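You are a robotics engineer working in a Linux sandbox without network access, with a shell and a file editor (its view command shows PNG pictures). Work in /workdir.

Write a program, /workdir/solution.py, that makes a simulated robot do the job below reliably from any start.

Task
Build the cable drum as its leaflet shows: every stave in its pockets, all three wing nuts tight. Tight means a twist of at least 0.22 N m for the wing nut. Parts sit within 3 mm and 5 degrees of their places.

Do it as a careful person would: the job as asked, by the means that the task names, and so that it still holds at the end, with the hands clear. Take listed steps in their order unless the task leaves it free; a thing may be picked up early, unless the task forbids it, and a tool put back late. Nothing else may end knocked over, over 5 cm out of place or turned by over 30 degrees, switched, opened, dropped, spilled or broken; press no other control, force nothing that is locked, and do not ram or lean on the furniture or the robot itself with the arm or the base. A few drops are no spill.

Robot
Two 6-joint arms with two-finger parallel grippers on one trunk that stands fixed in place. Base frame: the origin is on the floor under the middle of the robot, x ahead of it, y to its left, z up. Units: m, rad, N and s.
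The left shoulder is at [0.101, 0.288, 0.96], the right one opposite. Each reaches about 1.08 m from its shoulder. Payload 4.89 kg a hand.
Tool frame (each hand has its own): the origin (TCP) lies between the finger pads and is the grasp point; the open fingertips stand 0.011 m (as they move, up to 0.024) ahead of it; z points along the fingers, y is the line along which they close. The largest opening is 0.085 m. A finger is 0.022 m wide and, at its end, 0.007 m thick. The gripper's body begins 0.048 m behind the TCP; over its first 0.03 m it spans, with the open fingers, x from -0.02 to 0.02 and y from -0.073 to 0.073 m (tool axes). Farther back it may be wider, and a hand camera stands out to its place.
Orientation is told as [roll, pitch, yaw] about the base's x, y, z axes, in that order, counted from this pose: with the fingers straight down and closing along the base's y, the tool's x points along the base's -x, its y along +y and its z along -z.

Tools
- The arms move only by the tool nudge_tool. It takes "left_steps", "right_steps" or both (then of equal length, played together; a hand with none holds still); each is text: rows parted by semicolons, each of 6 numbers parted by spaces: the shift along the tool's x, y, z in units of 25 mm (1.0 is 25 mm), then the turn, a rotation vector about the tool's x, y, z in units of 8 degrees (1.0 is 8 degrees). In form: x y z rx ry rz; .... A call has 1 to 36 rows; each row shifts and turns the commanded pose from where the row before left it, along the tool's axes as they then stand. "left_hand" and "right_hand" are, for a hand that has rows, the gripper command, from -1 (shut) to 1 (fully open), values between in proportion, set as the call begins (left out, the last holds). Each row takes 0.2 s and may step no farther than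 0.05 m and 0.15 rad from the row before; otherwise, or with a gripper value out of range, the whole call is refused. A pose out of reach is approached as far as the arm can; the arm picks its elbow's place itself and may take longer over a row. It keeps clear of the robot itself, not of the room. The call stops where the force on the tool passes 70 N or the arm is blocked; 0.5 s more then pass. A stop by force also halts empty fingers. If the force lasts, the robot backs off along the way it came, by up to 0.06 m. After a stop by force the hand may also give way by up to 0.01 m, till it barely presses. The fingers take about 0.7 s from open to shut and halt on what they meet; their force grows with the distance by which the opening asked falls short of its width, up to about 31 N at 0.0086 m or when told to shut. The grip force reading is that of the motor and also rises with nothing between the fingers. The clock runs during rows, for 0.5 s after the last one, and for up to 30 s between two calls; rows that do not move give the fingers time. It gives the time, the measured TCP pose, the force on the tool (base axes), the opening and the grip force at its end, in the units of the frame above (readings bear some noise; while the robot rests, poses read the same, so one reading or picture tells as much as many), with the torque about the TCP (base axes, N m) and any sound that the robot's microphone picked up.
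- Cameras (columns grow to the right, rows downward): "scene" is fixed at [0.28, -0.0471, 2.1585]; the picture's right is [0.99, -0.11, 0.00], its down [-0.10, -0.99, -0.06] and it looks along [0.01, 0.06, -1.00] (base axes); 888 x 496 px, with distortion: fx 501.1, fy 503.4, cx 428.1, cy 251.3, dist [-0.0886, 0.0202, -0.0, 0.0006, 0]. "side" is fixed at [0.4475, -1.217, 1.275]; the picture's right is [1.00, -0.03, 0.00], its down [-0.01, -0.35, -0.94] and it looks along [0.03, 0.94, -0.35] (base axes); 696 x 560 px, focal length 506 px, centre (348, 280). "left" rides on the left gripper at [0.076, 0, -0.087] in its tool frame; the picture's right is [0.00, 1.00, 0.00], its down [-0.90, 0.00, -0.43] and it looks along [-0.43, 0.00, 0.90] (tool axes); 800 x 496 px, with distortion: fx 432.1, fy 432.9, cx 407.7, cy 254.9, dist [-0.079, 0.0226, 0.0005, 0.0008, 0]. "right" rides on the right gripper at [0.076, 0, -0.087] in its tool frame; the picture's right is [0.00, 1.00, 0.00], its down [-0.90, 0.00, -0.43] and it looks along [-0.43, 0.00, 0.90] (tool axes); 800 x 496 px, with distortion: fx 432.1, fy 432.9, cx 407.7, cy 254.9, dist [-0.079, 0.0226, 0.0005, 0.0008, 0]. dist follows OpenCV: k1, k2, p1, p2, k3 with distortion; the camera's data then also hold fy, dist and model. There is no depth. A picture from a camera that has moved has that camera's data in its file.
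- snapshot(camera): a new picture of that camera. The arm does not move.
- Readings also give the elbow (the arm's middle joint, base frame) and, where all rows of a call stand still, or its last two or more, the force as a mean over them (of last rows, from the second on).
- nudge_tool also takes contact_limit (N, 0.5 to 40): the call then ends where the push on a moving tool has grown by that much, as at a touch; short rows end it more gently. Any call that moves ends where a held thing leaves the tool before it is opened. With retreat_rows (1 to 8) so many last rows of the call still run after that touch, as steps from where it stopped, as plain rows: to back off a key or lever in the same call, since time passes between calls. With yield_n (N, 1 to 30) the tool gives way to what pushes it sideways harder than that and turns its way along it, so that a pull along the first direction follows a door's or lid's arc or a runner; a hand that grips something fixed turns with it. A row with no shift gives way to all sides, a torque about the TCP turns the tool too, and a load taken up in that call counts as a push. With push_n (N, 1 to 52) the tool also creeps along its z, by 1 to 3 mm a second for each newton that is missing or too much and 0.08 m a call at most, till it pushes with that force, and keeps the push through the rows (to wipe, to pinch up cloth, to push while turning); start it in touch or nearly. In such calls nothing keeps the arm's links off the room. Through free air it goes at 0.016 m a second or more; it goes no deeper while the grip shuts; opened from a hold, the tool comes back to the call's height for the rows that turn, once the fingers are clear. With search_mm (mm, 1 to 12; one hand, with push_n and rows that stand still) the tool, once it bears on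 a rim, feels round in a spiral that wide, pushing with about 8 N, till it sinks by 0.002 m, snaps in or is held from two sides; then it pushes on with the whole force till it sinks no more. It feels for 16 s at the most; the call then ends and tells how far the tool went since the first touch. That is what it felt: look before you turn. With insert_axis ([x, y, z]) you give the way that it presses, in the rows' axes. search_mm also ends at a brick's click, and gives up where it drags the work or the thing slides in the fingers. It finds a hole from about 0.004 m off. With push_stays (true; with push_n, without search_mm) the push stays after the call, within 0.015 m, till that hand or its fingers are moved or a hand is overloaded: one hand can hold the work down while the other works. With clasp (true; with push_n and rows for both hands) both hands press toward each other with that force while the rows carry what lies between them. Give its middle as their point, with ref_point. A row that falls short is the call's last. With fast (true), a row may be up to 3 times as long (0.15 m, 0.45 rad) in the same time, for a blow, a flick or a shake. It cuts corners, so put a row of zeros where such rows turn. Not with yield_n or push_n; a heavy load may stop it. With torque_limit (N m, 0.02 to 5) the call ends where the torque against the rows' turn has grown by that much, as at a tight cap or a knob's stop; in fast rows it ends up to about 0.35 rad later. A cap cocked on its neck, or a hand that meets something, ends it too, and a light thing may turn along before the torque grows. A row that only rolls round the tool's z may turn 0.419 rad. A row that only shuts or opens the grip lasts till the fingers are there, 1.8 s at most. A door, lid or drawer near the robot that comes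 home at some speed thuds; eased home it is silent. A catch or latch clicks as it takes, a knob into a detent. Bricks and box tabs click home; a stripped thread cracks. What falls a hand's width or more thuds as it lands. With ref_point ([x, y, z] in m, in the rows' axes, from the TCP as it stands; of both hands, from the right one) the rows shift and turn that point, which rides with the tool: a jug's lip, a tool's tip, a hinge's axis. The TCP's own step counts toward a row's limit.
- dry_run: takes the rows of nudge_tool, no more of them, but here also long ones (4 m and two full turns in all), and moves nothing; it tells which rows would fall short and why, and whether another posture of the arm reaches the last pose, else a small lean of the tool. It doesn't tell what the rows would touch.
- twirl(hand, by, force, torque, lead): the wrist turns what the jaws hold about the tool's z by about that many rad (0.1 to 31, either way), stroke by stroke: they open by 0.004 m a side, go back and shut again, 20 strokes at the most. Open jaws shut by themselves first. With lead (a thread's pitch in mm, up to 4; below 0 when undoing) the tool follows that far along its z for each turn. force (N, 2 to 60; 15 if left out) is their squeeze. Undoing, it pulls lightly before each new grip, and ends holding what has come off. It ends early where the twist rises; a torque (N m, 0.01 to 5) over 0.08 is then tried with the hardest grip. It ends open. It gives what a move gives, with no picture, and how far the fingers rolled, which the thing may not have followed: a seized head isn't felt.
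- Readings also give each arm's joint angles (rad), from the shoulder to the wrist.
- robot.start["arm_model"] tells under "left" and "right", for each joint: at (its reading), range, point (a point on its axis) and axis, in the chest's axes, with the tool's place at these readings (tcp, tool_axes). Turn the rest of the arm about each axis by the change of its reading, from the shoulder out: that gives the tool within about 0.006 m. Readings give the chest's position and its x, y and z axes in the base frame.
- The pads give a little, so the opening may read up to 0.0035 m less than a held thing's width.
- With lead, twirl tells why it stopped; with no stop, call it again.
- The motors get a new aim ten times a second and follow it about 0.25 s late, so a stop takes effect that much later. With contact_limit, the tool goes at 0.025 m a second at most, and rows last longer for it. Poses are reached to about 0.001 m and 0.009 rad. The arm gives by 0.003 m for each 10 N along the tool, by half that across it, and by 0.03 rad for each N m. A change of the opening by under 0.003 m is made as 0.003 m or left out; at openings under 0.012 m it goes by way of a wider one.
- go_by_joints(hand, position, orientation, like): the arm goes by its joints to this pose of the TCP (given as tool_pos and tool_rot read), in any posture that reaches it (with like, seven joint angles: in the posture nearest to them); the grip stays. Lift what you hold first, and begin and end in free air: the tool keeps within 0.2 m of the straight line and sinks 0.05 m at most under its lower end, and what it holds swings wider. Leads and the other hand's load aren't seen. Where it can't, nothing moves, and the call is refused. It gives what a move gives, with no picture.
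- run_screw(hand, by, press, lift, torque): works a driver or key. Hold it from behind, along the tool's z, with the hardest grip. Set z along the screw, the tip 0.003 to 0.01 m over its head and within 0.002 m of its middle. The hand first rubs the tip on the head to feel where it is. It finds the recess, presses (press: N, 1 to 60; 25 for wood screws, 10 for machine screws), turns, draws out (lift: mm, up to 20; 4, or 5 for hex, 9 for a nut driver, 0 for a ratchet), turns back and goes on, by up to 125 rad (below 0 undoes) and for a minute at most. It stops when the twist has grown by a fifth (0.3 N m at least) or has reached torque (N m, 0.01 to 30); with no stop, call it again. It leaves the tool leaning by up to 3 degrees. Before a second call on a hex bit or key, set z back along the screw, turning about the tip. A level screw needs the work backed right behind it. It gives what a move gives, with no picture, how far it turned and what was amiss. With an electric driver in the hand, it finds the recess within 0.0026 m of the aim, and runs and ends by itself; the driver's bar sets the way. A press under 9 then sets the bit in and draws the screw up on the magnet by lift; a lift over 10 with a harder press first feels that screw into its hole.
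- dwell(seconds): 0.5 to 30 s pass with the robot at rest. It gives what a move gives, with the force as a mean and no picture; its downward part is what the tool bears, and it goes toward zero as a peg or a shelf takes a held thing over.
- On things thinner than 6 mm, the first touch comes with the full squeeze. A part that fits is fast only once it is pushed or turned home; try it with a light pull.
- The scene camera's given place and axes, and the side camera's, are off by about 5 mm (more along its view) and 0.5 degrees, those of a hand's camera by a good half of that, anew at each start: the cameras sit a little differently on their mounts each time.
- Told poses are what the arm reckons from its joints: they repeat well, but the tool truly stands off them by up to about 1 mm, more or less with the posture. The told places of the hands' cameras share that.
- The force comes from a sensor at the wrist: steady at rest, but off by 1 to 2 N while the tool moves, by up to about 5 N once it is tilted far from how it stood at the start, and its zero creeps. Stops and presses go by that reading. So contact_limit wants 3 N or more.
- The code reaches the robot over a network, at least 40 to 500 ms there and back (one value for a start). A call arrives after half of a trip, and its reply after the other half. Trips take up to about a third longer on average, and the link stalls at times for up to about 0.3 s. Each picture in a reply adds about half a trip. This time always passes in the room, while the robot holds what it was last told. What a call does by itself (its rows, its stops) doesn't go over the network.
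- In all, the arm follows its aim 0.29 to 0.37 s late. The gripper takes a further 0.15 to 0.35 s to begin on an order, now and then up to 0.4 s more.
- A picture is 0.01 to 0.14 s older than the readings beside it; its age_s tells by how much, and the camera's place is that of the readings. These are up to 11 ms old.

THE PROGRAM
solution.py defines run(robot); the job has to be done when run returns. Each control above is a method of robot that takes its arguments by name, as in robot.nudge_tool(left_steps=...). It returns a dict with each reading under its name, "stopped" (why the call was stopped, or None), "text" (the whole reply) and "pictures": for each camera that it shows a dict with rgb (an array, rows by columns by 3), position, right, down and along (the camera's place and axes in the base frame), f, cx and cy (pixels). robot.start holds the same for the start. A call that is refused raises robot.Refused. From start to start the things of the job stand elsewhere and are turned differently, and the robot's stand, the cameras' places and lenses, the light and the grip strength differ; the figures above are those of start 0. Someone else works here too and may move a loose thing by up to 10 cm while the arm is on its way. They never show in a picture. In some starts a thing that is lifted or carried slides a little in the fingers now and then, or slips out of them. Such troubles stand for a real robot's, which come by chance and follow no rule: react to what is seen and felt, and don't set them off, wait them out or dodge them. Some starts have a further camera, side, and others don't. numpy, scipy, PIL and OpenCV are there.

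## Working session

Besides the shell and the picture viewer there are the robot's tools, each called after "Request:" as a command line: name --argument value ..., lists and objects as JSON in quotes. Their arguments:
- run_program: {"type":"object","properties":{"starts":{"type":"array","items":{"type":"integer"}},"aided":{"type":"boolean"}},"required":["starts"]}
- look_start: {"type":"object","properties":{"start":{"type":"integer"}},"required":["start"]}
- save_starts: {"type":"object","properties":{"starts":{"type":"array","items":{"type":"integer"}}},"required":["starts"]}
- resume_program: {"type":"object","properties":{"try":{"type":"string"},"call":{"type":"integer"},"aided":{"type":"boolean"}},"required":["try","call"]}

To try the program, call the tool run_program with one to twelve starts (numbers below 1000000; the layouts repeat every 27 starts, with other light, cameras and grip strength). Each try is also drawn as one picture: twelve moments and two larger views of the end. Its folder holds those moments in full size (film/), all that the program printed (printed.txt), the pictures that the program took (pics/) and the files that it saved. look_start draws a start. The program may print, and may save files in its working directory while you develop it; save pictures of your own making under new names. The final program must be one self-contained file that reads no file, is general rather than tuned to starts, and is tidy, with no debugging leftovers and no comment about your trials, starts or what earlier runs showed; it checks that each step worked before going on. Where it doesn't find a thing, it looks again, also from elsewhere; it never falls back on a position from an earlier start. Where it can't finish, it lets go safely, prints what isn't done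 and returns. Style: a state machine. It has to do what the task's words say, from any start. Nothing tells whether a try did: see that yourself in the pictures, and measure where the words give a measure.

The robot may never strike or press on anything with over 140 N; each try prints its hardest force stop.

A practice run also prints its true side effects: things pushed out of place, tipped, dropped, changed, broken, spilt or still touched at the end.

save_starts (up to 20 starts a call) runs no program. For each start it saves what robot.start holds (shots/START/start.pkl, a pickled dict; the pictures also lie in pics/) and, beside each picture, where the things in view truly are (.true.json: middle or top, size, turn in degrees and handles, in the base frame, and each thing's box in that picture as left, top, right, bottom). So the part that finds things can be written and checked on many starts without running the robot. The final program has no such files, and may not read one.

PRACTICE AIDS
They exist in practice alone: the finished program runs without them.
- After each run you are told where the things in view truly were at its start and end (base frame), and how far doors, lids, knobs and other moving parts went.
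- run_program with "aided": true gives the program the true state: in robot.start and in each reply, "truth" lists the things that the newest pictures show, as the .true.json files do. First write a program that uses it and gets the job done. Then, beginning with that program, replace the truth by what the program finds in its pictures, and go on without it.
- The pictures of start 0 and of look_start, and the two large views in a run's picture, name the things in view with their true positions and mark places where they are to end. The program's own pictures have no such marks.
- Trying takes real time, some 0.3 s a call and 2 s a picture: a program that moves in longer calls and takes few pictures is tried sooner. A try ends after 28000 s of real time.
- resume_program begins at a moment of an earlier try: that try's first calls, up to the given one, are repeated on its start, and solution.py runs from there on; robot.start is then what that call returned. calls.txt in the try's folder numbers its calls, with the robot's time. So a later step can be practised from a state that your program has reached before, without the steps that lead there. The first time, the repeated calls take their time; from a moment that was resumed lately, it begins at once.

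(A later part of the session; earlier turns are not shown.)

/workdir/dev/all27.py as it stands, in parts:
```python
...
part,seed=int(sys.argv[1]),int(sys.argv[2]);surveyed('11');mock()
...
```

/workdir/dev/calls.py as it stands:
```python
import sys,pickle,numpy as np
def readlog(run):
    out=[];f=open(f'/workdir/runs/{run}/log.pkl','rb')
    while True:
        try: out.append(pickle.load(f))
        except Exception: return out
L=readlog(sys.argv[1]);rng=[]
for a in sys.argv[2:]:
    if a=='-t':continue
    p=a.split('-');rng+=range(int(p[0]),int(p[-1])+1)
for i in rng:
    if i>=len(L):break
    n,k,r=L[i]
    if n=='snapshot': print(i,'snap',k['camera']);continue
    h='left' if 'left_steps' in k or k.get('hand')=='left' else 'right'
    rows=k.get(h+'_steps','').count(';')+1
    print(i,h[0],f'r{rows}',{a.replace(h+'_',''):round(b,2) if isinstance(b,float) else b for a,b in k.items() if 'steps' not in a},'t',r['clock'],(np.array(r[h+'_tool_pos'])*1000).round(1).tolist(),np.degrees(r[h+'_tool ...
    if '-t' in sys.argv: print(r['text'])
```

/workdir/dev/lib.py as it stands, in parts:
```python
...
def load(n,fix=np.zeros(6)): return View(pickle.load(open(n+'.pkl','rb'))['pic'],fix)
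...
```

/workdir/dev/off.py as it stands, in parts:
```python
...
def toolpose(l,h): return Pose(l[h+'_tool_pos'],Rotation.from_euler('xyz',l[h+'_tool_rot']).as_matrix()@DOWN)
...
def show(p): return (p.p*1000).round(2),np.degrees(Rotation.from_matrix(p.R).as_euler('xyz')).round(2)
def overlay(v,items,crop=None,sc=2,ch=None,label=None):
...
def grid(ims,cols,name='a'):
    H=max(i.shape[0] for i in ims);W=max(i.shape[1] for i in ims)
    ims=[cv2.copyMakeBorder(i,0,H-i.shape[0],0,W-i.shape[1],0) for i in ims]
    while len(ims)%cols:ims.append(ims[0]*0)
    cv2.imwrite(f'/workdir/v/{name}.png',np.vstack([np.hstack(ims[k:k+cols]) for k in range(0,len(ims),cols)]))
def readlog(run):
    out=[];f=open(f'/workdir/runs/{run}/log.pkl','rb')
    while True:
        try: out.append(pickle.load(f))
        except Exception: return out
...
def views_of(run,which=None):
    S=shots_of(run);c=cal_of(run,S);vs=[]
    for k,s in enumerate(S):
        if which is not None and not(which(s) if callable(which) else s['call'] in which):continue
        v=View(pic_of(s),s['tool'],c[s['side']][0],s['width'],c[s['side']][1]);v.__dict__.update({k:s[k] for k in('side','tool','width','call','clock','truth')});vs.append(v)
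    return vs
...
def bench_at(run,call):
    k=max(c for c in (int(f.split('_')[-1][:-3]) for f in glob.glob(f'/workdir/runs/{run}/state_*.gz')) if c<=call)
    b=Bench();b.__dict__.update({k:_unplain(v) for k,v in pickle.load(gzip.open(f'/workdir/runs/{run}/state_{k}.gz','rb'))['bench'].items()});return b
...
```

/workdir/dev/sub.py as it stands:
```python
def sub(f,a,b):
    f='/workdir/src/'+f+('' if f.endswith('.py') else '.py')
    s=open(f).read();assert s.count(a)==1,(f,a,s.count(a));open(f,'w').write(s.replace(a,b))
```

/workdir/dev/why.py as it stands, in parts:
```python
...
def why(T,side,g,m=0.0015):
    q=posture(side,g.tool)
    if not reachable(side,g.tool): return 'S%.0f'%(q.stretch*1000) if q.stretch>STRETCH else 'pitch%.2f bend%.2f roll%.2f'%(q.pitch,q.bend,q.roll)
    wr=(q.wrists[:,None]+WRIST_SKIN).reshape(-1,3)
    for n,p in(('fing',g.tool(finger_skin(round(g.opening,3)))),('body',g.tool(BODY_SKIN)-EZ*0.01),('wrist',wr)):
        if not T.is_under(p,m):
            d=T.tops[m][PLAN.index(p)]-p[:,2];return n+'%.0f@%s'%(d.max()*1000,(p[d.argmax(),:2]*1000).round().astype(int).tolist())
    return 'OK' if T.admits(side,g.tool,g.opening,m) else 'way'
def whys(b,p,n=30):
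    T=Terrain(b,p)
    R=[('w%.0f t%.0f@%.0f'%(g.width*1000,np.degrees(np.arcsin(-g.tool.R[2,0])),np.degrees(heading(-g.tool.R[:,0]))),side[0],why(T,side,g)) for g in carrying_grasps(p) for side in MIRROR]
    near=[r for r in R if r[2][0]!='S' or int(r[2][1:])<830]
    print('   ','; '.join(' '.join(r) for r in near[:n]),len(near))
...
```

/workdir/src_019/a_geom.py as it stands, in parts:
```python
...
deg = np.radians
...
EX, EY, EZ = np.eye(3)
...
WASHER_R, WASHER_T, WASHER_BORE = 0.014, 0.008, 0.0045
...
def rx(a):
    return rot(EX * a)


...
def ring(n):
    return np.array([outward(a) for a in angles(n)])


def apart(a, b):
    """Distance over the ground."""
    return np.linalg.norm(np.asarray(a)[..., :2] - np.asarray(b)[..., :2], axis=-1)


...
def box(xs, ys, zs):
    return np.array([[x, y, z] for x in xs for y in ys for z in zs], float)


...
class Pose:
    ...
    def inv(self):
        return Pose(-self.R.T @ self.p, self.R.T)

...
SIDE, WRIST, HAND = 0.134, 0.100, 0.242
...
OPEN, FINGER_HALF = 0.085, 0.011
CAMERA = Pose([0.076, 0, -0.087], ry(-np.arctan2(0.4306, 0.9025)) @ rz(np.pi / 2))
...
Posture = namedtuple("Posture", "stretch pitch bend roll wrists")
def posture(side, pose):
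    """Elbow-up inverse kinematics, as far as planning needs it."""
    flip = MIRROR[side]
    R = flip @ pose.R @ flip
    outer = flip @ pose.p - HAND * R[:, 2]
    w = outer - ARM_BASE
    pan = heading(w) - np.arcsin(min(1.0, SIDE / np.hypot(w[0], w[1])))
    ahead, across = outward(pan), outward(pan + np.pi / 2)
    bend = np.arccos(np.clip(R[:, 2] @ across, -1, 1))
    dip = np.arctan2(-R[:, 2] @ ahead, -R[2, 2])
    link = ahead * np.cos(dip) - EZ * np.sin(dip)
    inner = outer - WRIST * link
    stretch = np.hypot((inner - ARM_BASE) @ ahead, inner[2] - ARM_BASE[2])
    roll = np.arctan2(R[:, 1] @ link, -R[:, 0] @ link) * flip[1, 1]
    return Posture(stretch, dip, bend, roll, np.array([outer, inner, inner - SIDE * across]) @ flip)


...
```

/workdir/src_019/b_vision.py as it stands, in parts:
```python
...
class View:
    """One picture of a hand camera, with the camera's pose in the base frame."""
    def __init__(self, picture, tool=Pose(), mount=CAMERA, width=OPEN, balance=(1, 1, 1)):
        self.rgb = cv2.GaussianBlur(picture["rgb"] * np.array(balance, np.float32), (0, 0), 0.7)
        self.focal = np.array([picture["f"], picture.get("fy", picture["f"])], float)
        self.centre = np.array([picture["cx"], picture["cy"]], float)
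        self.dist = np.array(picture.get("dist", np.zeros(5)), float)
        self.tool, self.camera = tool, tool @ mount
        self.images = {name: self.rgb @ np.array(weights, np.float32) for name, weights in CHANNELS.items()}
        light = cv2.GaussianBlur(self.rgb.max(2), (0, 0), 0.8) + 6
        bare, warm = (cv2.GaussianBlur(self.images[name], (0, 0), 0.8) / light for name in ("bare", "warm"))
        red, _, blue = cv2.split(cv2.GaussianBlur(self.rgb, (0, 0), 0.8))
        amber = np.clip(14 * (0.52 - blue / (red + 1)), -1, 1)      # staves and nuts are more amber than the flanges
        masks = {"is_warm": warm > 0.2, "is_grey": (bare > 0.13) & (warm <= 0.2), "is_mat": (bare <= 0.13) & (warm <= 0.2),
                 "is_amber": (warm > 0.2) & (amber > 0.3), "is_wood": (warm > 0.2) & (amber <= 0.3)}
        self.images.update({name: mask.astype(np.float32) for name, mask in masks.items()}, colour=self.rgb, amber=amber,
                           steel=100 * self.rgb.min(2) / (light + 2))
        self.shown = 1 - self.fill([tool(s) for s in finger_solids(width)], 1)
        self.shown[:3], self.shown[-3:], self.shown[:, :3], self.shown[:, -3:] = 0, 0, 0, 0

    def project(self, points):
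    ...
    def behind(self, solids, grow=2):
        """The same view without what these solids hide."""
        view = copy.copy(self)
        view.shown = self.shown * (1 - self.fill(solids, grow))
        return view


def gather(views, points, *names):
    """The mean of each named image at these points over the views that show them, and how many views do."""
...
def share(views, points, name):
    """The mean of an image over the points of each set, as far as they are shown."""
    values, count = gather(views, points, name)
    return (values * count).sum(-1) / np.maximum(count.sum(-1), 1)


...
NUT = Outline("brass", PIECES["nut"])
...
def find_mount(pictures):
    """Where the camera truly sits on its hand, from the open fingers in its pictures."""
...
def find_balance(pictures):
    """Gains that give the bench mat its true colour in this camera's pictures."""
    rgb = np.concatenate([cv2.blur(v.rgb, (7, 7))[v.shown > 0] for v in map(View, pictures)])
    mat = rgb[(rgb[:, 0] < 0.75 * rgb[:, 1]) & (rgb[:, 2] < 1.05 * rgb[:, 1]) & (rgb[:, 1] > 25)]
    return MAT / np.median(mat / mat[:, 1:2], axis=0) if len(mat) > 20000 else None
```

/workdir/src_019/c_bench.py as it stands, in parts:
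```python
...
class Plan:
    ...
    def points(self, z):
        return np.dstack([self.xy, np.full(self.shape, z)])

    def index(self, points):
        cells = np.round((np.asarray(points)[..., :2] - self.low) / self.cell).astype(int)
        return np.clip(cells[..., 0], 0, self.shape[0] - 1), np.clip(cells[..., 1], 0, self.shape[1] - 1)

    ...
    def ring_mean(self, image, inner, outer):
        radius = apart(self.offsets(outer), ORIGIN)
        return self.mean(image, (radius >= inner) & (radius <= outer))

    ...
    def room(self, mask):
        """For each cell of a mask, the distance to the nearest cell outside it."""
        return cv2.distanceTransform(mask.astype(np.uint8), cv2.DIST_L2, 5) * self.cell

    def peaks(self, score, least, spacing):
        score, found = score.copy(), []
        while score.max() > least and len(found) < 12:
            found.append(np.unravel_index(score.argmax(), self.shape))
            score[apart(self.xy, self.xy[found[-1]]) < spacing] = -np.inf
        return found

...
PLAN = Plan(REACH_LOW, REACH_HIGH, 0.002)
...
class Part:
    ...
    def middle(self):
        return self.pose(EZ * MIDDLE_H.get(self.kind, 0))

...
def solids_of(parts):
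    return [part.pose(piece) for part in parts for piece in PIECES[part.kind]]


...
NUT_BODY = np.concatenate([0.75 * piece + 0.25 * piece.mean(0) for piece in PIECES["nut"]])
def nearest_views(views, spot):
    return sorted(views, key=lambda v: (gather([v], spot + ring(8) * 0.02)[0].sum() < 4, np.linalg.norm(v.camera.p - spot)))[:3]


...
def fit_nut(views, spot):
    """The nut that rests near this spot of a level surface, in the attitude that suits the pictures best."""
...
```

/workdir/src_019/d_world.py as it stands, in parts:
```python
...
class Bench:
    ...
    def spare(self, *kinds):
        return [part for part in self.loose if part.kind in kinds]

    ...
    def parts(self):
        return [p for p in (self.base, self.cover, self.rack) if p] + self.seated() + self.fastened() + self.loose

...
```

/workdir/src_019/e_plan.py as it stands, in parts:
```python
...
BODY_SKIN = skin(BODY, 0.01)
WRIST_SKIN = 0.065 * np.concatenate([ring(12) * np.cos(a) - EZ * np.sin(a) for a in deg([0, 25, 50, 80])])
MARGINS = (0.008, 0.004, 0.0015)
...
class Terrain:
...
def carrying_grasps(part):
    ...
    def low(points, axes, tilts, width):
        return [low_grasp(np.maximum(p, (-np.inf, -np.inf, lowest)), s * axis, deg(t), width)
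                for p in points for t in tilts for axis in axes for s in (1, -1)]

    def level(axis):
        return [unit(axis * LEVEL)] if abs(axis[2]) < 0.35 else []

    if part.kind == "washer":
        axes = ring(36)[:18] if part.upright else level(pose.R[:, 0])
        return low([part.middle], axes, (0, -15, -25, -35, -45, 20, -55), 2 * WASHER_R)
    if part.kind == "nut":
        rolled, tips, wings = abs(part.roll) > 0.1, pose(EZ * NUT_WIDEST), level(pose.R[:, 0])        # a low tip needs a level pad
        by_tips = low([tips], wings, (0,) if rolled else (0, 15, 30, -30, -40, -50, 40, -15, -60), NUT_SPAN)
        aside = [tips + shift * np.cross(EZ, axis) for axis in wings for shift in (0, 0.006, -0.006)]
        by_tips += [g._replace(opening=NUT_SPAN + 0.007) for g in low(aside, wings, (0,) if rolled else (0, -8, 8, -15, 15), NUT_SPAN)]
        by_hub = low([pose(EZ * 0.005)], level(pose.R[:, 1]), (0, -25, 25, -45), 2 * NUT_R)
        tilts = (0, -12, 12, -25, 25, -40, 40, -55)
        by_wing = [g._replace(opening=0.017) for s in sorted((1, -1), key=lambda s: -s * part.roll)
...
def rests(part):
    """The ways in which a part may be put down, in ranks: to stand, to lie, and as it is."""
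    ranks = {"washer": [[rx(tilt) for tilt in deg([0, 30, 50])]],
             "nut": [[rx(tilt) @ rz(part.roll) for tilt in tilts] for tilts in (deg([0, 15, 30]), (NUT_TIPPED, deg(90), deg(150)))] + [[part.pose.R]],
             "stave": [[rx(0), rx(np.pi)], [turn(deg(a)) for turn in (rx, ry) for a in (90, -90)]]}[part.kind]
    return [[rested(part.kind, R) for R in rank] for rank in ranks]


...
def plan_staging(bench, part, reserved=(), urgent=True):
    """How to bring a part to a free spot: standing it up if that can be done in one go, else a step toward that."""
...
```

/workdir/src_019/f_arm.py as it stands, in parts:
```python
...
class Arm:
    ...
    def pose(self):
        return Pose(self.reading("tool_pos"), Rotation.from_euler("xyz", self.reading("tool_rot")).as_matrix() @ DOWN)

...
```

```bash
cd /workdir; cat dev/why.py; cat dev/fake.py; cat dev/all27.py; cat dev/mc.py
```

```text
exec(open('/workdir/dev/off.py').read())
def why(T,side,g,m=0.0015):
    q=posture(side,g.tool)
    if not reachable(side,g.tool): return 'S%.0f'%(q.stretch*1000) if q.stretch>STRETCH else 'pitch%.2f bend%.2f roll%.2f'%(q.pitch,q.bend,q.roll)
    wr=(q.wrists[:,None]+WRIST_SKIN).reshape(-1,3)
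    for n,p in(('fing',g.tool(finger_skin(round(g.opening,3)))),('body',g.tool(BODY_SKIN)-EZ*0.01),('wrist',wr)):
        if not T.is_under(p,m):
            d=T.tops[m][PLAN.index(p)]-p[:,2];return n+'%.0f@%s'%(d.max()*1000,(p[d.argmax(),:2]*1000).round().astype(int).tolist())
    return 'OK' if T.admits(side,g.tool,g.opening,m) else 'way'
def whys(b,p,n=30):
    T=Terrain(b,p)
    R=[('w%.0f t%.0f@%.0f'%(g.width*1000,np.degrees(np.arcsin(-g.tool.R[2,0])),np.degrees(heading(-g.tool.R[:,0]))),side[0],why(T,side,g)) for g in carrying_grasps(p) for side in MIRROR]
    near=[r for r in R if r[2][0]!='S' or int(r[2][1:])<830]
    print('   ','; '.join(' '.join(r) for r in near[:n]),len(near))
if __name__=='__main__':
    b=bench_at(sys.argv[1],int(sys.argv[2]))
    p=max(b.spare(sys.argv[3]),key=lambda p:p.middle[0]);print(show(p.pose));whys(b,p,60)
exec(open('/workdir/dev/off.py').read())
import gzip,traceback
def surveyed(s,fresh=False):
    if ':' in s:
        run,call=s.split(':');return bench_at(run,int(call))
    f=f'/workdir/runs/009_start{s}/bench2.gz';b=Bench()
    if fresh or not os.path.exists(f):
        b.update(views_of(f'009_start{s}'));pickle.dump({k:_plain(v) for k,v in b.__dict__.items()},gzip.open(f,'wb',1))
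    b.__dict__.update({k:_unplain(v) for k,v in pickle.load(gzip.open(f,'rb')).items()});b.z_felt=True
    return b
class Fake:
    class Refused(Exception):pass
    def __init__(s):
        s.start={};s.t=0;s.P={};s.job=None;s.warn={};s.state=None;s.n=0
        for h in MIRROR:s.set(h,Pose(MIRROR[h]@(0.53,-0.4,1.05),DOWN));s.start[h+'_width']=OPEN;s.start[h+'_wrist_torque']=np.zeros(3);s.start[h+'_finger_force']=0
    def set(s,h,p):
        s.P[h]=p;s.start[h+'_tool_pos']=p.p;s.start[h+'_tool_rot']=Rotation.from_matrix(p.R@DOWN).as_euler('xyz')
    def nudge_tool(s,**k):
        h='left' if 'left_steps' in k else 'right';p=s.P[h];rows=np.array([[float(x) for x in r.split()] for r in k[h+'_steps'].split(';')])
        if h+'_hand' in k:
            w=(k[h+'_hand']+1)/2*OPEN;s.start[h+'_width']=w if w>0 else (s.job.transfer.grasp.width if s.state.name=='PICK' else 0.008);s.t+=0.7
        T=s.terrain
        for r in rows:
            d,a=r[:3]*0.025,r[3:]*deg(8)
            assert np.linalg.norm(d)<=0.05 and (np.linalg.norm(a)<=0.15 or np.abs(r[:5]).max()<1e-9 and abs(a[2])<0.419),r
            p=p@Pose(d,rot(a));q=posture(h,p)
            if q.stretch>0.814 or abs(q.roll)>3.0 or not 0.4<q.bend<2.75 or not -1.3<q.pitch<1.0: s.warn[s.n,s.state.name,'reach']=np.round(q[:4],3)
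            if T and s.state.name!='SET_STAVE' and not T.clears(h,p.raised(0.004),s.start[h+'_width'],0.0015): s.warn[s.n,s.state.name,'hit']=p.p.round(3)
        s.t+=0.2*len(rows)+0.8;s.set(h,p);s.start['stopped']=None;s.start['clock']=s.t
        return s.start
def mock():
    global best_guess
    Arm.check_load=lambda a,v:None
    def _feel(a,goal,force,step=0.003):
        if step==0.005: a.play(a.line(a.pose,goal,step));return False
        if step==0.002:
            a.n=getattr(a,'n',0)+1;goal=goal.raised(0.006 if a.n%2 else 0.0035)
        else: goal=goal.raised(0.008 if a.robot.state.name=='STAGE' else 0.0055)
        a.play(a.line(a.pose,goal,step));return True
    Arm.feel=_feel;Arm.skim=lambda a,w:None
    Bench.refit=lambda b,p,v:p.pose
    Bench.refit_base=lambda b,*a:None
    Bench.refit_bolts=Bench.refit_drum=Bench.update_bolts=lambda b,*a:None
    Bench.find_bolt=lambda b,i,v:b.on_bolt(i)
    class NoView:
        def behind(s,*a):return s
    Arm.look=lambda a:NoView()
    def _tn(j): j.bench.snug|=j.bench.nutted;j.bench.tight|=j.bench.nutted;j.robot.t+=80;return State.CHOOSE
    def _sv(j): j.bench.clutter=j.bench.clutter*((apart(PLAN.xy,j.bench.rack.middle)>0.19)|j.bench.fixtures);return State.CHOOSE
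    Job.run_nut=_tn;Job.survey=_sv
    _bg=best_guess
    best_guess=lambda views,shape,guesses,*a: guesses[len(guesses)//2] if isinstance(views[0],NoView) else _bg(views,shape,guesses,*a)
def play(b,verbose=True):
    r=Fake();j=Job(r);r.job=j;j.robot=r;j.bench=b;state=State.CHOOSE;out=[];t0=time.time()
    while state is not State.END:
        r.state=state;t=j.transfer;r.n+=1
        r.terrain=None if state in(State.CHOOSE,) else Terrain(b,b.base if state is State.MOVE_BASE else t.part if t else None)
        if state is State.STAGE:
            pl=t.goal@t.part.pose.inv()@t.grasp.tool
            out.append(f"{t.side[0]}:{t.part.kind}({t.part.middle[0]*1000:.0f},{t.part.middle[1]*1000:.0f})t{np.degrees(np.arcsin(-t.grasp.tool.R[2,0])):.0f}w{t.grasp.width*1000:.0f}>({t.goal.p[0]*1000:.0f},{t.goal.p[1]*1000:.0f})t{np.degrees(np.arcsin(-pl.R[2,0])):.0f}{'U' if settled(t.part.kind,t.goal).upright else 'L'}")
        elif state is State.MOVE_BASE: out.append('BASE>%s'%(building_site(b)[:2]*1000).round())
        elif state in(State.SET_COVER,State.SET_WASHER,State.START_NUT) or state is State.SET_STAVE and t.side=='right': out.append(t.side[0]+':'+state.name.split('_')[1][0])
        if r.n>250: out.append('LOOP');break
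        if state is State.REPORT: break
        try: state=getattr(j,state.name.lower())()
        except Trouble as e: out.append(f'FAIL {state.name} {e}');break
    print(' '.join(out),'t %.0f real %.0f'%(r.t,time.time()-t0),r.warn or '',flush=True)
if __name__=='__main__':
    B={s:surveyed(s) for s in sys.argv[1:]};mock()
    for s,b in B.items():
        print('== start',s,'z',round(b.z,4),'rack',*show(b.rack.pose),[len(b.spare(k)) for k in('stave','washer','nut')])
        try: play(b)
        except Exception: traceback.print_exc()
exec(open('/workdir/dev/fake.py').read().split("if __name__")[0])
import io,contextlib,copy
L={i:str(i) for i in range(1,13)};L.update({i:f'013_start{i}:19' for i in range(13,21)});L.update({i:f'014_start{i}:19' for i in range(21,25)});L.update({25:'015_start25:19',26:'015_start26:49'})
part,seed=int(sys.argv[1]),int(sys.argv[2]);surveyed('11');mock()
rng=np.random.default_rng(seed);_mb=Job.move_base
def mb(j):
    s=_mb(j);j.bench.base.pose=j.bench.base.pose.moved(rng.uniform(-0.007,0.007,3)*LEVEL).spun(rng.uniform(-0.3,0.3));return s
Job.move_base=mb
for i,s in L.items():
    if i%2!=part or len(sys.argv)>3 and i not in eval(sys.argv[3]): continue
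    b=surveyed(s);b.cover_home=b.cover_home or b.cover.pose
    if b.fixtures is None: u=b.clutter>0;b.fixtures=u&(PLAN.grown((PLAN.room(u)>0.035).astype(np.uint8),0.06)>0)
    for p in b.spare('nut','washer'): p.pose=p.pose.moved(rng.uniform(-0.002,0.002,3)*LEVEL)
    far=[(p.kind[0],*(p.middle[:2]*1000).round().astype(int).tolist()) for p in b.spare('nut','washer') if min(distance_from(h,p.middle) for h in MIRROR)>0.9]
    o=io.StringIO()
    with contextlib.redirect_stdout(o): play(b)
    t=o.getvalue().strip();bad='FAIL' in t or 'LOOP' in t or '{' in t
    print(i,'BAD '+t if bad else 'ok '+t[t.rindex(' t '):],'far',far,flush=True)
exec(open('/workdir/dev/fake.py').read().split("if __name__")[0])
import signal,io,contextlib
def layout(seed,RS=(0,)):
    rng=np.random.default_rng(seed)
    b=bench_at(*[('015_start25',19),('014_start21',19),('014_start24',25)][seed%3]) if seed%4 else surveyed('11')
    b.clutter=b.clutter*((apart(PLAN.xy,b.cover.middle)<0.2)|b.fixtures);b.z_felt=True
    while True:
        p=np.array([rng.uniform(0.745,0.88),rng.uniform(-0.09,0.02 if b.rack.middle[1]>0.3 else -0.02),b.z+FLANGE_T])
        if PLAN.room(PLAN.heights(solids_of([b.cover,b.rack]))==0)[PLAN.index(p)]>FLANGE_R+0.005: break
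    b.base=Part('base',Pose(p,rz(rng.uniform(0,6.3))));b.loose=b.spare('stave')
    for kind in ['washer']*3+['nut']*3:
        free=PLAN.room((PLAN.heights(solids_of(b.parts()))==0)&(b.clutter==0)&b.table)
        while True:
            y=rng.uniform(-0.21,0.44)+(b.rack.middle[1]-0.235);x=rng.uniform(0.605,1.09)
            if distance_from('left',np.array([x,y]))>1.05 and y>0 or y<0 and x>0.72: continue
            part=Part(kind,Pose((x,y,b.z),rz(rng.uniform(0,6.3)))@(NUT_RESTS[rng.choice(RS)] if kind=='nut' else Pose()))
            if free[PLAN.index(part.corners)].min()>0.004 and all(apart(part.middle,q.middle)>0.05 for q in b.spare('nut','washer')): break
        b.loose.append(part)
    return b
if __name__=='__main__':
    RS=eval(sys.argv[3]) if len(sys.argv)>3 else (0,)
    surveyed('11');mock()
    def alarm(*a): raise Trouble('TIMEOUT')
    signal.signal(signal.SIGALRM,alarm)
    for s in (eval(sys.argv[1]) if sys.argv[2]=="-" else range(int(sys.argv[1]),int(sys.argv[2]))):
        b=layout(s,RS);o=io.StringIO();signal.alarm(60)
        with contextlib.redirect_stdout(o): play(b)
        signal.alarm(0);t=o.getvalue().strip()
        print(s,'ok' if 'FAIL' not in t and 'LOOP' not in t and '{' not in t else 'BAD',t,[(p.kind,(p.middle[:2]*1000).round().tolist(),show(p.pose)[1].round().tolist()) for p in b.loose if p.kind!='stave' and not b.racked(p)],'rack',b.rack.middle[1].round(3),flush=True)
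```

```bash
cd /workdir; cat > /tmp/f.py <<'E'
exec(open('/workdir/dev/off.py').read())
L=readlog('021_start104')
for i in (64,66,93,95,116,118,136,139):
    n,k,r=L[i]
    if n=='snapshot': continue
    p=toolpose(r,'right');q=posture('right',p)
    print(i,(p.p*1000).round(),'elbow',r['right_elbow'],'q',r['right_joint angles'],'stretch %.3f pitch %.2f bend %.2f'%q[:3],(q.wrists*1000).round().tolist(),str(r['stopped'])[:200])
b=bench_at('021_start104',62);print(show(b.base.pose),show(b.cover.pose))
b=bench_at('021_start104',92);print(show(b.base.pose),show(b.cover.pose))
print(L[66][2]['text'])
E
python3 /tmp/f.py; ls runs/021_start104/film; grep -l "forearm\|blocked" runs/*/debug.txt | head; python3 - <<'E'
import pickle,glob
for f in sorted(glob.glob('/workdir/runs/0[12][0-9]_*/log.pkl')):
    h=open(f,'rb');i=0
    while True:
        try:n,k,r=pickle.load(h)
        except: break
        s=str(r.get('stopped'))
        if 'blocked' in s and 'forearm' in s or 'outside' in s: print(f[14:-8],i,s[:100])
        i+=1
E
```

```text
64 [1012.    0.  812.] elbow [0.4641, -0.315, 1.0421] q [0.239, 1.377, 0.0, 0.527, 2.672, 1.365, 2.937] stretch 0.789 pitch -0.77 bend 1.36 [[864.0, -87.0, 983.0], [794.0, -104.0, 914.0], [825.0, -234.0, 914.0]] None
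66 [1016.   -0.  801.] elbow [0.4671, -0.3149, 1.026] q [0.237, 1.414, 0.0, 0.496, 2.702, 1.365, 2.934] stretch 0.792 pitch -0.79 bend 1.37 [[864.0, -88.0, 967.0], [796.0, -104.0, 896.0], [827.0, -235.0, 896.0]] stopped in row 9 (right hand): the arm was blocked (forearm on something outside); the commanded pose is now the measured one
93 [1010.    2.  811.] elbow [0.4551, -0.2708, 1.0089] q [0.346, 1.456, 0.0, 0.363, 2.574, 1.812, -2.894] stretch 0.804 pitch -0.76 bend 1.81 [[838.0, 2.0, 982.0], [770.0, -23.0, 913.0], [815.0, -149.0, 913.0]] None
95 [1006.    2.  811.] elbow [0.454, -0.2709, 1.021] q [0.346, 1.428, 0.0, 0.431, 2.635, 1.806, -2.89] stretch 0.798 pitch -0.78 bend 1.81 [[831.0, -1.0, 979.0], [764.0, -25.0, 909.0], [810.0, -151.0, 909.0]] stopped in row 8 (right hand): the arm was blocked (forearm on something outside); the commanded pose is now the measured one
116 [1011.    0.  810.] elbow [0.4549, -0.2708, 1.006] q [0.344, 1.463, 0.0, 0.347, 2.564, 1.815, -2.887] stretch 0.805 pitch -0.75 bend 1.82 [[840.0, 1.0, 981.0], [771.0, -23.0, 913.0], [816.0, -149.0, 913.0]] None
118 [1005.    0.  808.] elbow [0.454, -0.2719, 1.0201] q [0.344, 1.428, 0.0, 0.436, 2.635, 1.81, -2.894] stretch 0.798 pitch -0.77 bend 1.81 [[832.0, -1.0, 977.0], [764.0, -26.0, 907.0], [809.0, -152.0, 907.0]] stopped in row 8 (right hand): the arm was blocked (forearm on something outside); the commanded pose is now the measured one
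136 [ 481. -420. 1060.] elbow [-0.02, -0.3859, 1.3759] q [-0.325, -0.204, 0.0, 1.965, 1.759, 1.569, -0.321] stretch 0.454 pitch 0.00 bend 1.57 [[481.0, -420.0, 1302.0], [386.0, -388.0, 1302.0], [343.0, -515.0, 1302.0]] None
139 [1012.   -2.  766.] elbow [0.469, -0.3142, 1.0101] q [0.237, 1.454, 0.0, 0.489, 2.707, 1.368, 2.934] stretch 0.793 pitch -0.77 bend 1.37 [[864.0, -88.0, 937.0], [794.0, -105.0, 868.0], [825.0, -235.0, 868.0]] None
(array([777.27, -62.37, 754.72]), array([ 0.  ,  0.  , 88.56])) (array([ 809.38, -355.31,  782.75]), array([ 0.  ,  0.  , -0.19]))
(array([749.41,  -1.21, 754.72]), array([  0.  ,   0.  , 102.27])) (array([ 809.58, -355.38,  782.5 ]), array([0.  , 0.  , 0.23]))
clock: 137.8
left_tool_pos: [0.4797, 0.4203, 1.0594]
left_tool_rot: [-0.002, 0.002, 0.002]
left_contact_force: [-0.9, -0.1, 0.3]
left_wrist_torque: [0.01, -0.12, 0.01]
left_width: 0.0852
left_finger_force: 0.0
left_joint angles: [-0.326, -0.202, 0.0, 1.965, 1.759, 1.569, -0.325]
left_elbow: [-0.0189, 0.3861, 1.3761]
right_tool_pos: [1.0161, -0.0003, 0.8006]
right_tool_rot: [0.009, 0.812, -2.607]
right_contact_force: [-1.0, -0.8, -1.4]
right_wrist_torque: [0.13, -0.18, 0.04]
right_width: 0.04
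right_finger_force: 0.0
right_joint angles: [0.237, 1.414, 0.0, 0.496, 2.702, 1.365, 2.934]
right_elbow: [0.4671, -0.3149, 1.026]
right joints allow a turn about the tool's z of: [0.0, -5.934]
the right forearm leant on something, up to 82 N
chest position: [-0.0005, 0.0, 0.96]
chest axes: [[1.0, 0.0001, 0.0007], [-0.0001, 1.0, 0.0001], [-0.0007, -0.0001, 1.0]]
hardest press of base, trunk or arm so far: 81 N
stops so far: 1
stopped in row 9 (right hand): the arm was blocked (forearm on something outside); the commanded pose is now the measured one
00_0s.png
01_52s.png
02_97s.png
03_174s.png
04_262s.png
05_368s.png
06_506s.png
07_702s.png
08_928s.png
09_1168s.png
10_1391s.png
11_1578s.png
021_start104 66 stopped in row 9 (right hand): the arm was blocked (forearm on something outside); the commanded pos
021_start104 95 stopped in row 8 (right hand): the arm was blocked (forearm on something outside); the commanded pos
021_start104 118 stopped in row 8 (right hand): the arm was blocked (forearm on something outside); the commanded pos
```

```bash
cd /workdir; cat dev/sub.py; cat > /tmp/e1.py <<'E'
exec(open('/workdir/dev/sub.py').read())
sub('a_geom','''    return Posture(stretch, dip, bend, roll, np.array([outer, inner, inner - SIDE * across]) @ flip)''',
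'''    end, forearm = inner - SIDE * across, 0.02 * EZ - 0.07 * ahead
    wrists = [outer, (outer + inner) / 2, inner, (inner + end) / 2, end, end + forearm, end + 2 * forearm]
    return Posture(stretch, dip, bend, roll, np.array(wrists) @ flip)''')
sub('e_plan','''WRIST_SKIN = 0.065 * np.concatenate([ring(12) * np.cos(a) - EZ * np.sin(a) for a in deg([0, 25, 50, 80])])''',
'''WRIST_SKIN = 0.065 * np.array([p - EZ * np.sqrt(1 - p @ p) for p in box(*[np.linspace(-1, 1, 20)] * 2, (0,)) if p @ p < 1])''')
sub('e_plan','''        axes = ring(36)[:18] if part.upright else level(pose.R[:, 0])
        return low([part.middle], axes, (0, -15, -25, -35, -45, 20, -55), 2 * WASHER_R)''',
'''        axes, tilts = ring(36)[:18] if part.upright else level(pose.R[:, 0]), (0, -15, -25, -35, -45, 20, -55)
        return low([part.middle], axes, tilts, 2 * WASHER_R) + low([part.middle], level(pose.R[:, 2]), tilts, WASHER_T)''')
sub('e_plan','''{"washer": [[rx(tilt) for tilt in deg([0, 30, 50])]],''','''{"washer": [[rx(tilt) for tilt in deg([0, 30, 50])], [part.pose.R]],''')
E
python3 /tmp/e1.py; (OMP_NUM_THREADS=1 timeout 500 python3 dev/all27.py 0 5 > /tmp/r0.txt 2>&1 &  OMP_NUM_THREADS=1 timeout 500 python3 dev/all27.py 1 5 > /tmp/r1.txt 2>&1; wait); cat /tmp/r0.txt /tmp/r1.txt | cut -c1-400 | grep -v " ok "; cat /tmp/r0.txt /tmp/r1.txt | grep -c " ok "
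cat > /tmp/w.py <<'E'
exec(open('/workdir/dev/why.py').read().split("if __name__")[0])
for c in (62,92,135,161,347):
    b=bench_at('021_start104',c);p=max(b.spare('washer'),key=lambda p:p.middle[0]);t=plan_staging(b,p)
    print(c,show(p.pose),t and (t.side,show(t.grasp.tool),t.grasp.width,show(t.goal)))
    if not t and c>140: whys(b,p)
E
python3 /tmp/w.py
```

```text
def sub(f,a,b):
    f='/workdir/src/'+f+('' if f.endswith('.py') else '.py')
    s=open(f).read();assert s.count(a)==1,(f,a,s.count(a));open(f,'w').write(s.replace(a,b))
26
62 (array([1021.17,    3.67,  739.72]), array([0., 0., 0.])) None
92 (array([1019.16,    2.98,  739.72]), array([0., 0., 0.])) ('right', (array([1010.5 ,   -2.01,  765.7 ]), array([180., -45.,  30.])), 0.028, (array([ 838.  , -162.  ,  739.72]), array([  0.,   0., -45.])))
135 (array([1021.21,    3.9 ,  739.72]), array([0., 0., 0.])) ('right', (array([1012.55,   -1.09,  765.7 ]), array([180., -45.,  30.])), 0.028, (array([ 838.  , -162.  ,  739.72]), array([  0.,   0., -45.])))
161 (array([978.56, -70.4 , 753.72]), array([90.  , -0.  , 53.54])) ('right', (array([978.35, -77.41, 773.96]), array([180.  , -25.  ,  53.54])), 0.008, (array([ 835.94, -158.57,  753.72]), array([90.  ,  0.  , 31.04])))
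347 (array([977.91, -69.37, 753.72]), array([90.  ,  0.  , 54.28])) ('right', (array([977.8 , -76.38, 773.96]), array([180.  , -25.  ,  54.28])), 0.008, (array([ 857.89, -242.6 ,  753.72]), array([90.  ,  0.  , 31.78])))
```

```bash
cd /workdir; for r in 112 113 114; do c=$(grep "MOVE_BASE" runs/021_start$r/debug.txt | head -1 | tr -d '[' | cut -d']' -f1); python3 dev/calls.py 021_start$r $((c+3))-$((c+8)) | grep -v snap | cut -c1-170; done; c=$(grep "SET_COVER" runs/021_start112/debug.txt | head -1 | tr -d '[' | cut -d']' -f1); python3 dev/calls.py 021_start112 $((c-2))-$((c+1)) | cut -c1-170
echo; grep -h -B1 "refit nut\|nut is not where" runs/02[1]_*/debug.txt runs/01[678]_*/debug.txt | grep -o "sup 0\.[0-9]*" | sort | uniq -c | tr '\n' ' '; grep -B24 "nut is not where" runs/021_start115/debug.txt | cut -c1-170
```

```text
38 l r15 {'contact_limit': 6} t 93.0 [831.3, 16.9, 851.3] [0.4, -0.1, 60.0] F [-0.4, 0.4, 0.8] T [-0.05, -0.06, 0.01] w 0.0345 0.2  
39 l r1 {'hand': -1.0} t 94.5 [831.2, 17.0, 851.3] [0.4, -0.1, 60.0] F [-1.0, 0.3, 0.9] T [-0.02, -0.09, 0.02] w 0.0081 24.0  
40 l r9 {} t 97.9 [714.1, 34.9, 850.3] [-0.1, 0.1, 60.1] F [1.0, -0.3, 0.5] T [0.02, 0.08, 0.03] w 0.0075 23.8  
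41 l r1 {'hand': -0.2} t 100.0 [714.1, 34.9, 850.3] [-0.1, 0.1, 60.1] F [0.8, 0.0, 0.4] T [0.0, 0.1, 0.01] w 0.0339 0.0  
42 l r4 {} t 101.5 [713.1, 35.1, 940.6] [-0.3, 0.0, 60.1] F [-0.4, 0.3, -0.1] T [-0.04, -0.07, 0.0] w 0.0339 0.1  
48 r r15 {'contact_limit': 6} t 132.2 [754.4, -27.7, 850.7] [0.1, -0.1, 30.0] F [-0.6, 0.5, 0.3] T [-0.08, -0.09, 0.01] w 0.0343 0.0  
49 r r1 {'hand': -1.0} t 133.9 [754.4, -27.7, 850.8] [0.1, -0.1, 30.0] F [-0.8, 0.7, 0.2] T [0.0, -0.11, 0.02] w 0.0079 27.1  
50 r r7 {} t 136.4 [718.2, 35.1, 850.0] [0.0, 0.0, 29.9] F [0.4, -2.4, -0.5] T [0.05, -0.05, -0.03] w 0.0079 27.0  
51 r r1 {'hand': -0.2} t 138.0 [718.3, 35.1, 850.9] [0.1, 0.0, 30.0] F [-0.7, -0.6, -1.0] T [0.08, -0.12, 0.0] w 0.0343 0.1  
52 r r4 {} t 139.8 [717.8, 35.2, 940.8] [0.1, 0.0, 30.0] F [-0.6, 0.2, -0.7] T [-0.04, -0.1, -0.01] w 0.0343 0.0  
108 r r16 {'contact_limit': 6} t 228.8 [839.3, -26.5, 851.4] [0.0, -0.1, 60.0] F [-0.2, -0.4, 0.7] T [0.05, -0.06, 0.02] w 0.0341 0.1  
109 r r1 {'hand': -1.0} t 230.3 [839.2, -26.4, 851.4] [0.0, -0.1, 60.0] F [-1.0, 0.2, 1.0] T [0.05, -0.04, 0.01] w 0.0081 23.6  
110 r r12 {} t 234.3 [699.4, 14.3, 850.0] [0.1, 0.0, 59.9] F [0.1, -0.9, -0.1] T [0.1, 0.02, -0.06] w 0.0077 23.5  
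111 r r1 {'hand': -0.2} t 236.5 [699.7, 14.2, 851.3] [0.1, 0.0, 59.9] F [-0.3, -0.1, 0.0] T [0.01, -0.07, 0.01] w 0.0341 0.0  
112 r r4 {} t 238.1 [699.3, 14.3, 940.9] [0.1, 0.0, 59.9] F [-0.5, -0.1, -0.2] T [0.02, -0.09, 0.0] w 0.0341 0.1  
204 r r10 {'contact_limit': 6} t 398.8 [810.6, -355.7, 808.9] [-0.1, 0.1, 0.3] F [0.8, -0.5, 0.3] T [0.08, 0.09, 0.02] w 0.0603 0.0  
205 r r1 {'hand': -1.0} t 400.7 [810.6, -355.6, 808.9] [0.0, 0.1, 0.3] F [0.7, -0.4, 0.4] T [-0.13, 0.05, 0.1] w 0.0399 23.4  
206 r r5 {} t 402.4 [810.9, -355.9, 853.7] [0.0, 0.1, 0.3] F [0.7, -0.5, -5.0] T [0.11, 0.1, -0.01] w 0.0399 23.4  
207 r r16 {} t 406.3 [752.3, 0.9, 929.6] [0.5, -0.1, 17.0] F [0.4, -0.9, -4.4] T [0.14, 0.05, -0.01] w 0.0399 23.4  

      2 sup 0.00       1 sup 0.02       1 sup 0.06       1 sup 0.09       1 sup 0.13       3 sup 0.14       2 sup 0.15       4 sup 0.16       5 sup 0.17       5 sup 0.18       5 sup 0.19       6 sup 0.20       4 sup 0.21      10 sup 0.22       6 sup 0.23       5 sup 0.24       9 sup 0.25       5 sup 0.26       5 sup 0.27       5 sup 0.28       1 sup 0.29       5 sup 0.30       8 sup 0.31       6 sup 0.32       6 sup 0.33       8 sup 0.34       7 sup 0.35       3 sup 0.36       5 sup 0.37       4 sup 0.38       1 sup 0.40       2 sup 0.41       2 sup 0.42       1 sup 0.43       2 sup 0.44       1 sup 0.46       1 sup 0.48       2 sup 0.50       1 sup 0.53       1 sup 0.60       1 sup 0.77      [391] refit nut moved [ 0.6 -0.2  0. ] to [622.6 210.8 747.4] [ 90.    0.  -31.4]
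     [392] feel False off [ 0.3 -0.7  0.1] F [0.2, -0.6, 0.5] w 0.0508 load 
[397] STAGE t 874.3 real 1381
     [399] track check_load d [-0.4 -0.1 -0.7] ang 1.3 sup 0.99 75
     [399] held [-15.5   0.2  16.7] [-90.3   0.2 -91.3]
     [401] feel True off [ 0.1 -0.5  7. ] F [-1.4, 2.1, -0.5] w 0.038 load [683.2 253.6 742.1]
     [405] track refit d [-0.2  0.2  0. ] ang 0.8 sup 0.97 65
     [405] track fit_nut d [-0.5 -0.5  0. ] ang 2.2 sup 0.15 12
     [405] track fit_nut d [-0.2  0.2  0. ] ang 1.7 sup 0.97 65
     [405] track fit_nut d [-0.4 -0.5  0. ] ang 1.5 sup 0.18 13
     [405] track fit_nut d [0.8 0.2 0. ] ang 2.0 sup 0.21 16
     [405] track fit_nut d [-0.7 -1.   0. ] ang 3.2 sup 0.10 8
     [405] track fit_nut d [ 0.5 -0.1  0. ] ang 2.7 sup 0.34 17
     [405] track fit_nut d [-0.2 -0.1  0. ] ang 1.0 sup 0.31 21
     [405] refit nut moved [-0.2  0.2  0. ] to [682.  254.2 738.8] [ 0.   0.  68.3]
[405] PICK t 887.4 real 1401 left nut [682.  254.2 738.8] [ 0.   0.  68.3] grasp [682.  254.2 766.7] [180.    0.  -21.7] 0.038
     [407] track refit d [0. 0. 0.] ang 0.0 sup 0.00 0
     [407] track fit_nut d [0. 0. 0.] ang 0.0 sup 0.00 0
     [407] track fit_nut d [0. 0. 0.] ang 0.0 sup 0.00 0
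     [407] track fit_nut d [0. 0. 0.] ang 0.0 sup 0.00 0
     [407] track fit_nut d [0. 0. 0.] ang 0.0 sup 0.00 0
     [407] track fit_nut d [0. 0. 0.] ang 0.0 sup 0.00 0
     [407] track fit_nut d [0. 0. 0.] ang 0.0 sup 0.00 0
     [407] track fit_nut d [0. 0. 0.] ang 0.0 sup 0.00 0
!! [407] PICK: the nut is not where it was
```

```bash
cd /workdir; cat runs/020_start111/pics/029_left.json | head -c 600; echo; cat >> dev/off.py <<'E'

def bare_view(run,name,width=OPEN,cal=None):
    j=json.load(open(f'/workdir/runs/{run}/pics/{name}.json'));j['rgb']=cv2.imread(f'/workdir/runs/{run}/pics/{name}.png')[:,:,::-1]
    if cal is None: return j
    tool=Pose(j['position'],np.array([j['right'],j['down'],j['along']]).T)@CAMERA.inv()
    return View(j,tool,cal[0],width,cal[1])
E
cat > /tmp/g.py <<'E'
exec(open('/workdir/dev/off.py').read())
run='020_start111';ps=[bare_view(run,n) for n in('013_left','015_left','018_left','020_left')];cal=find_mount(ps),find_balance(ps);print(cal[1])
ims=[]
for n in('029_left','057_left','059_left','083_left'):
    v=bare_view(run,n,0.05,cal);f=fit_nut([v],np.array([0.722,0.107,0.7394]));print(n,show(f.pose),f.support,f.count)
    x,y=v.project(f.pose.p);c=(x-70,y-60,x+70,y+35)
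    ims+=[overlay(v,[(NUT,f.pose)],c,3),overlay(v,[],c,3,'brass'),overlay(v,[],c,3,'warm')]
grid(ims,3)
E
python3 /tmp/g.py
```

```text
{"position": [0.7107, 0.1858, 0.8951], "right": [0.9908, 0.1357, 0.0002], "down": [0.1224, -0.8943, 0.4305], "along": [0.0586, -0.4264, -0.9026], "f": 432.1, "cx": 407.7, "cy": 254.9, "fy": 432.9, "dist": [-0.079, 0.0226, 0.0005, 0.0008, 0], "model": "radial", "age_s": 0.026}
[0.9409 1.     0.9983]
029_left (array([722.24,  95.44, 748.  ]), array([  90. ,    0. , -172.9])) 0.4342105263157895 33
057_left (array([722.49,  95.16, 748.  ]), array([  90.  ,    0.  , -172.27])) 0.4342105263157895 33
059_left (array([722.4 ,  95.41, 748.  ]), array([  90.  ,   -0.  , -172.76])) 0.4675324675324675 36
083_left (array([722.55,  95.63, 748.  ]), array([  90.  ,    0.  , -172.59])) 0.5128205128205128 40
```

View /workdir/v/a.png

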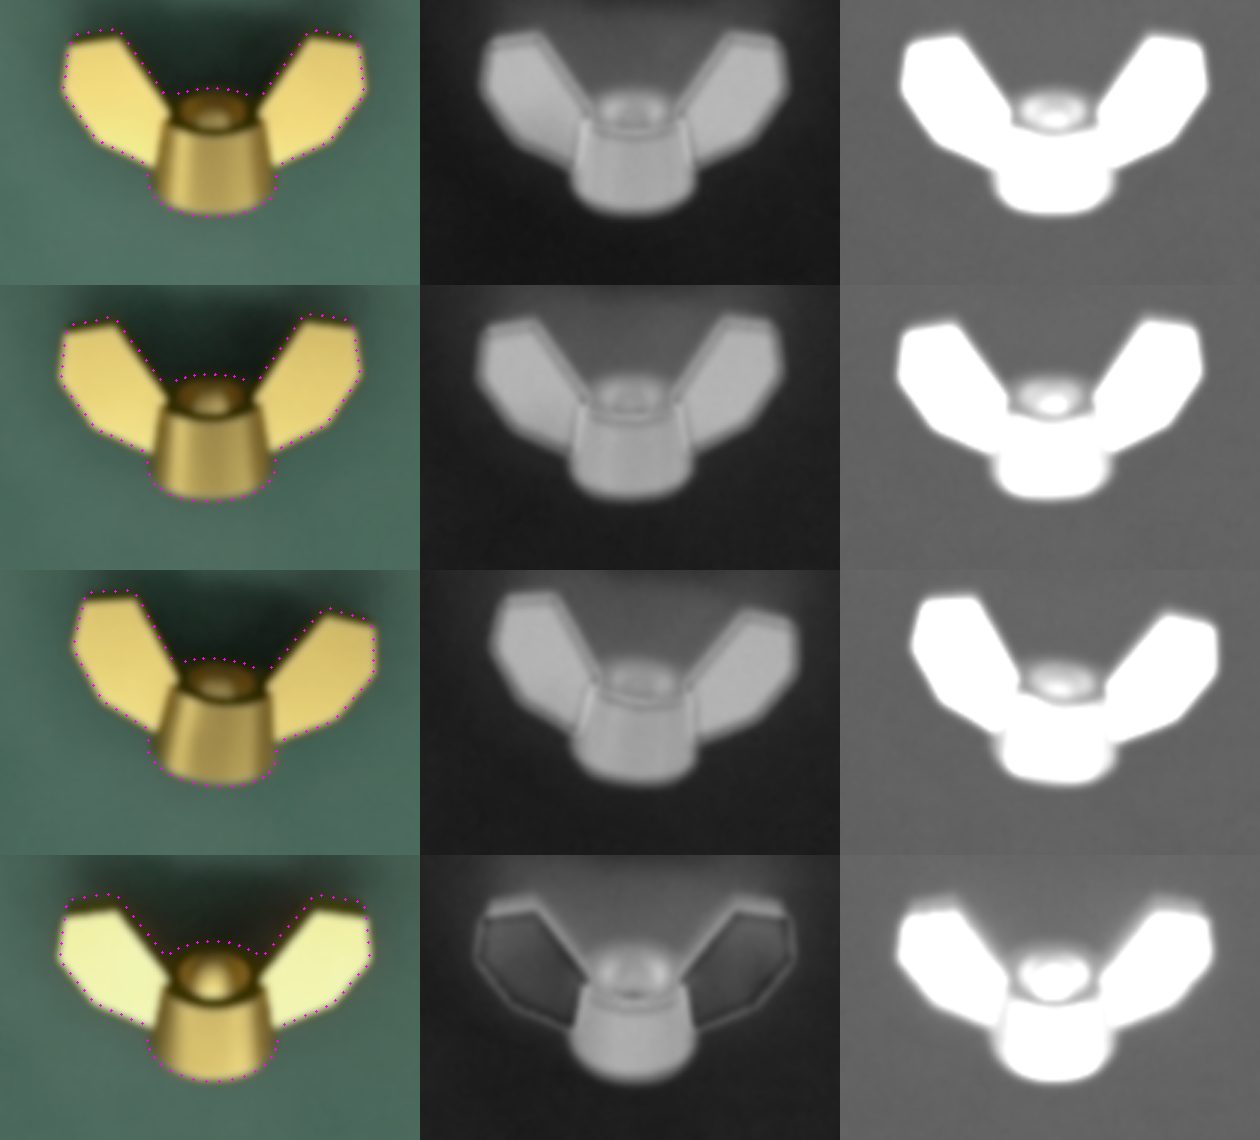

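```bash
cd /workdir; cat > /tmp/h.py <<'E'
exec(open('/workdir/dev/off.py').read())
def probe(run,a,b,xy):
    B=bench_at(run,b);V=views_of(run,lambda s:a<=s['call']<=b and s['width']>0.08);z=B.z
    B.loose=[p for p in B.loose if apart(p.middle,xy)>0.03]
    hiding=[s for s in solids_of(B.parts()) if s[:,2].max()>z+0.003];views=[v.behind(hiding) for v in V]
    region=PLAN.room(B.table)>0.006
    plain,grey,warm,count=gather(views,PLAN.points(z+WASHER_T),'is_mat','is_grey','is_warm');seen=((count>0)&region).astype(np.float32)
    rs=lambda im,i,o:PLAN.ring_mean(im*seen,i,o)/np.maximum(PLAN.ring_mean(seen,i,o),0.4)
    inside,outside,pl=rs(warm,0,0.017),rs(warm,0.024,0.028),rs(plain,0.022,0.028)
    c=PLAN.index(np.array(xy));sl=(slice(c[0]-30,c[0]+30),slice(c[1]-30,c[1]+30))
    print(run,len(V),'inside %.2f out %.2f plain %.2f seen %d'%(inside[c],outside[c],pl[c],count[c]))
    so=(inside>outside+0.12)&(pl>0.4)&(seen>0)
    for cell in PLAN.peaks(so*(4+inside-3*outside),0,0.035):
        w=warm*seen*(apart(PLAN.xy,PLAN.xy[cell])<0.024);spot=np.array([*np.tensordot(w,PLAN.xy,2)/w.sum(),z])
        if apart(spot,xy)<0.04:
            n=fit_nut(views,spot);print('  ',spot,show(n.pose),n.support,n.count,'amber',share(views,n.pose(NUT_BODY),'is_amber'),share(views,spot+ring(40)*0.03+EZ*WASHER_T,'is_warm'),[v.call for v in nearest_views(views,spot)])
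    ims=[cv2.resize(np.dstack([warm[sl],plain[sl],seen[sl]*0.5])[:,:,::-1]*255,None,fx=5,fy=5,interpolation=0).astype(np.uint8)]
    for v in sorted(views,key=lambda v:-gather([v],np.array([*xy,z+0.008])+ring(12)*0.008)[0].sum())[:4]:
        x,y=v.project(np.array([*xy,z+0.008]));ims.append(overlay(v,[],(x-37,y-37,x+37,y+37),4,label=v.call))
    return ims
grid(probe('021_start111',445,491,(0.782,0.127))+probe('021_start113',410,427,(0.782,0.127)),5)
E
python3 /tmp/h.py
```

```text
021_start111 20 inside 0.50 out 0.13 plain 0.85 seen 6
   [0.7937 0.1219 0.7394] (array([790.32, 116.22, 739.42]), array([ 0.  ,  0.  , 10.79])) 0.7142857142857143 5 amber 0.98709 0.004971591 [491, 489, 463]
021_start113 8 inside 0.81 out 0.10 plain 0.84 seen 2
   [0.7804 0.1296 0.7387] (array([781.96, 118.31, 750.92]), array([ 119.,    0., -179.])) 0.9411764705882353 16 amber 1.0 0.0 [427, 421, 423]Traceback (most recent call last):
  File "/tmp/h.py", line 21, in <module>
    grid(probe('021_start111',445,491,(0.782,0.127))+probe('021_start113',410,427,(0.782,0.127)),5)
                                                     ~~~~~^^^^^^^^^^^^^^^^^^^^^^^^^^^^^^^^^^^^^^
  File "/tmp/h.py", line 19, in probe
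    x,y=v.project(np.array([*xy,z+0.008]));ims.append(overlay(v,[],(x-37,y-37,x+37,y+37),4,label=v.call))
                                                      ~~~~~~~^^^^^^^^^^^^^^^^^^^^^^^^^^^^^^^^^^^^^^^^^^^
  File "<string>", line 23, in overlay
cv2.error: OpenCV(4.12.0) :-1: error: (-5:Bad argument) in function 'putText'
> Overload resolution failed:
>  - Layout of the output array img is incompatible with cv::Mat
>  - Expected Ptr<cv::UMat> for argument 'img'
```

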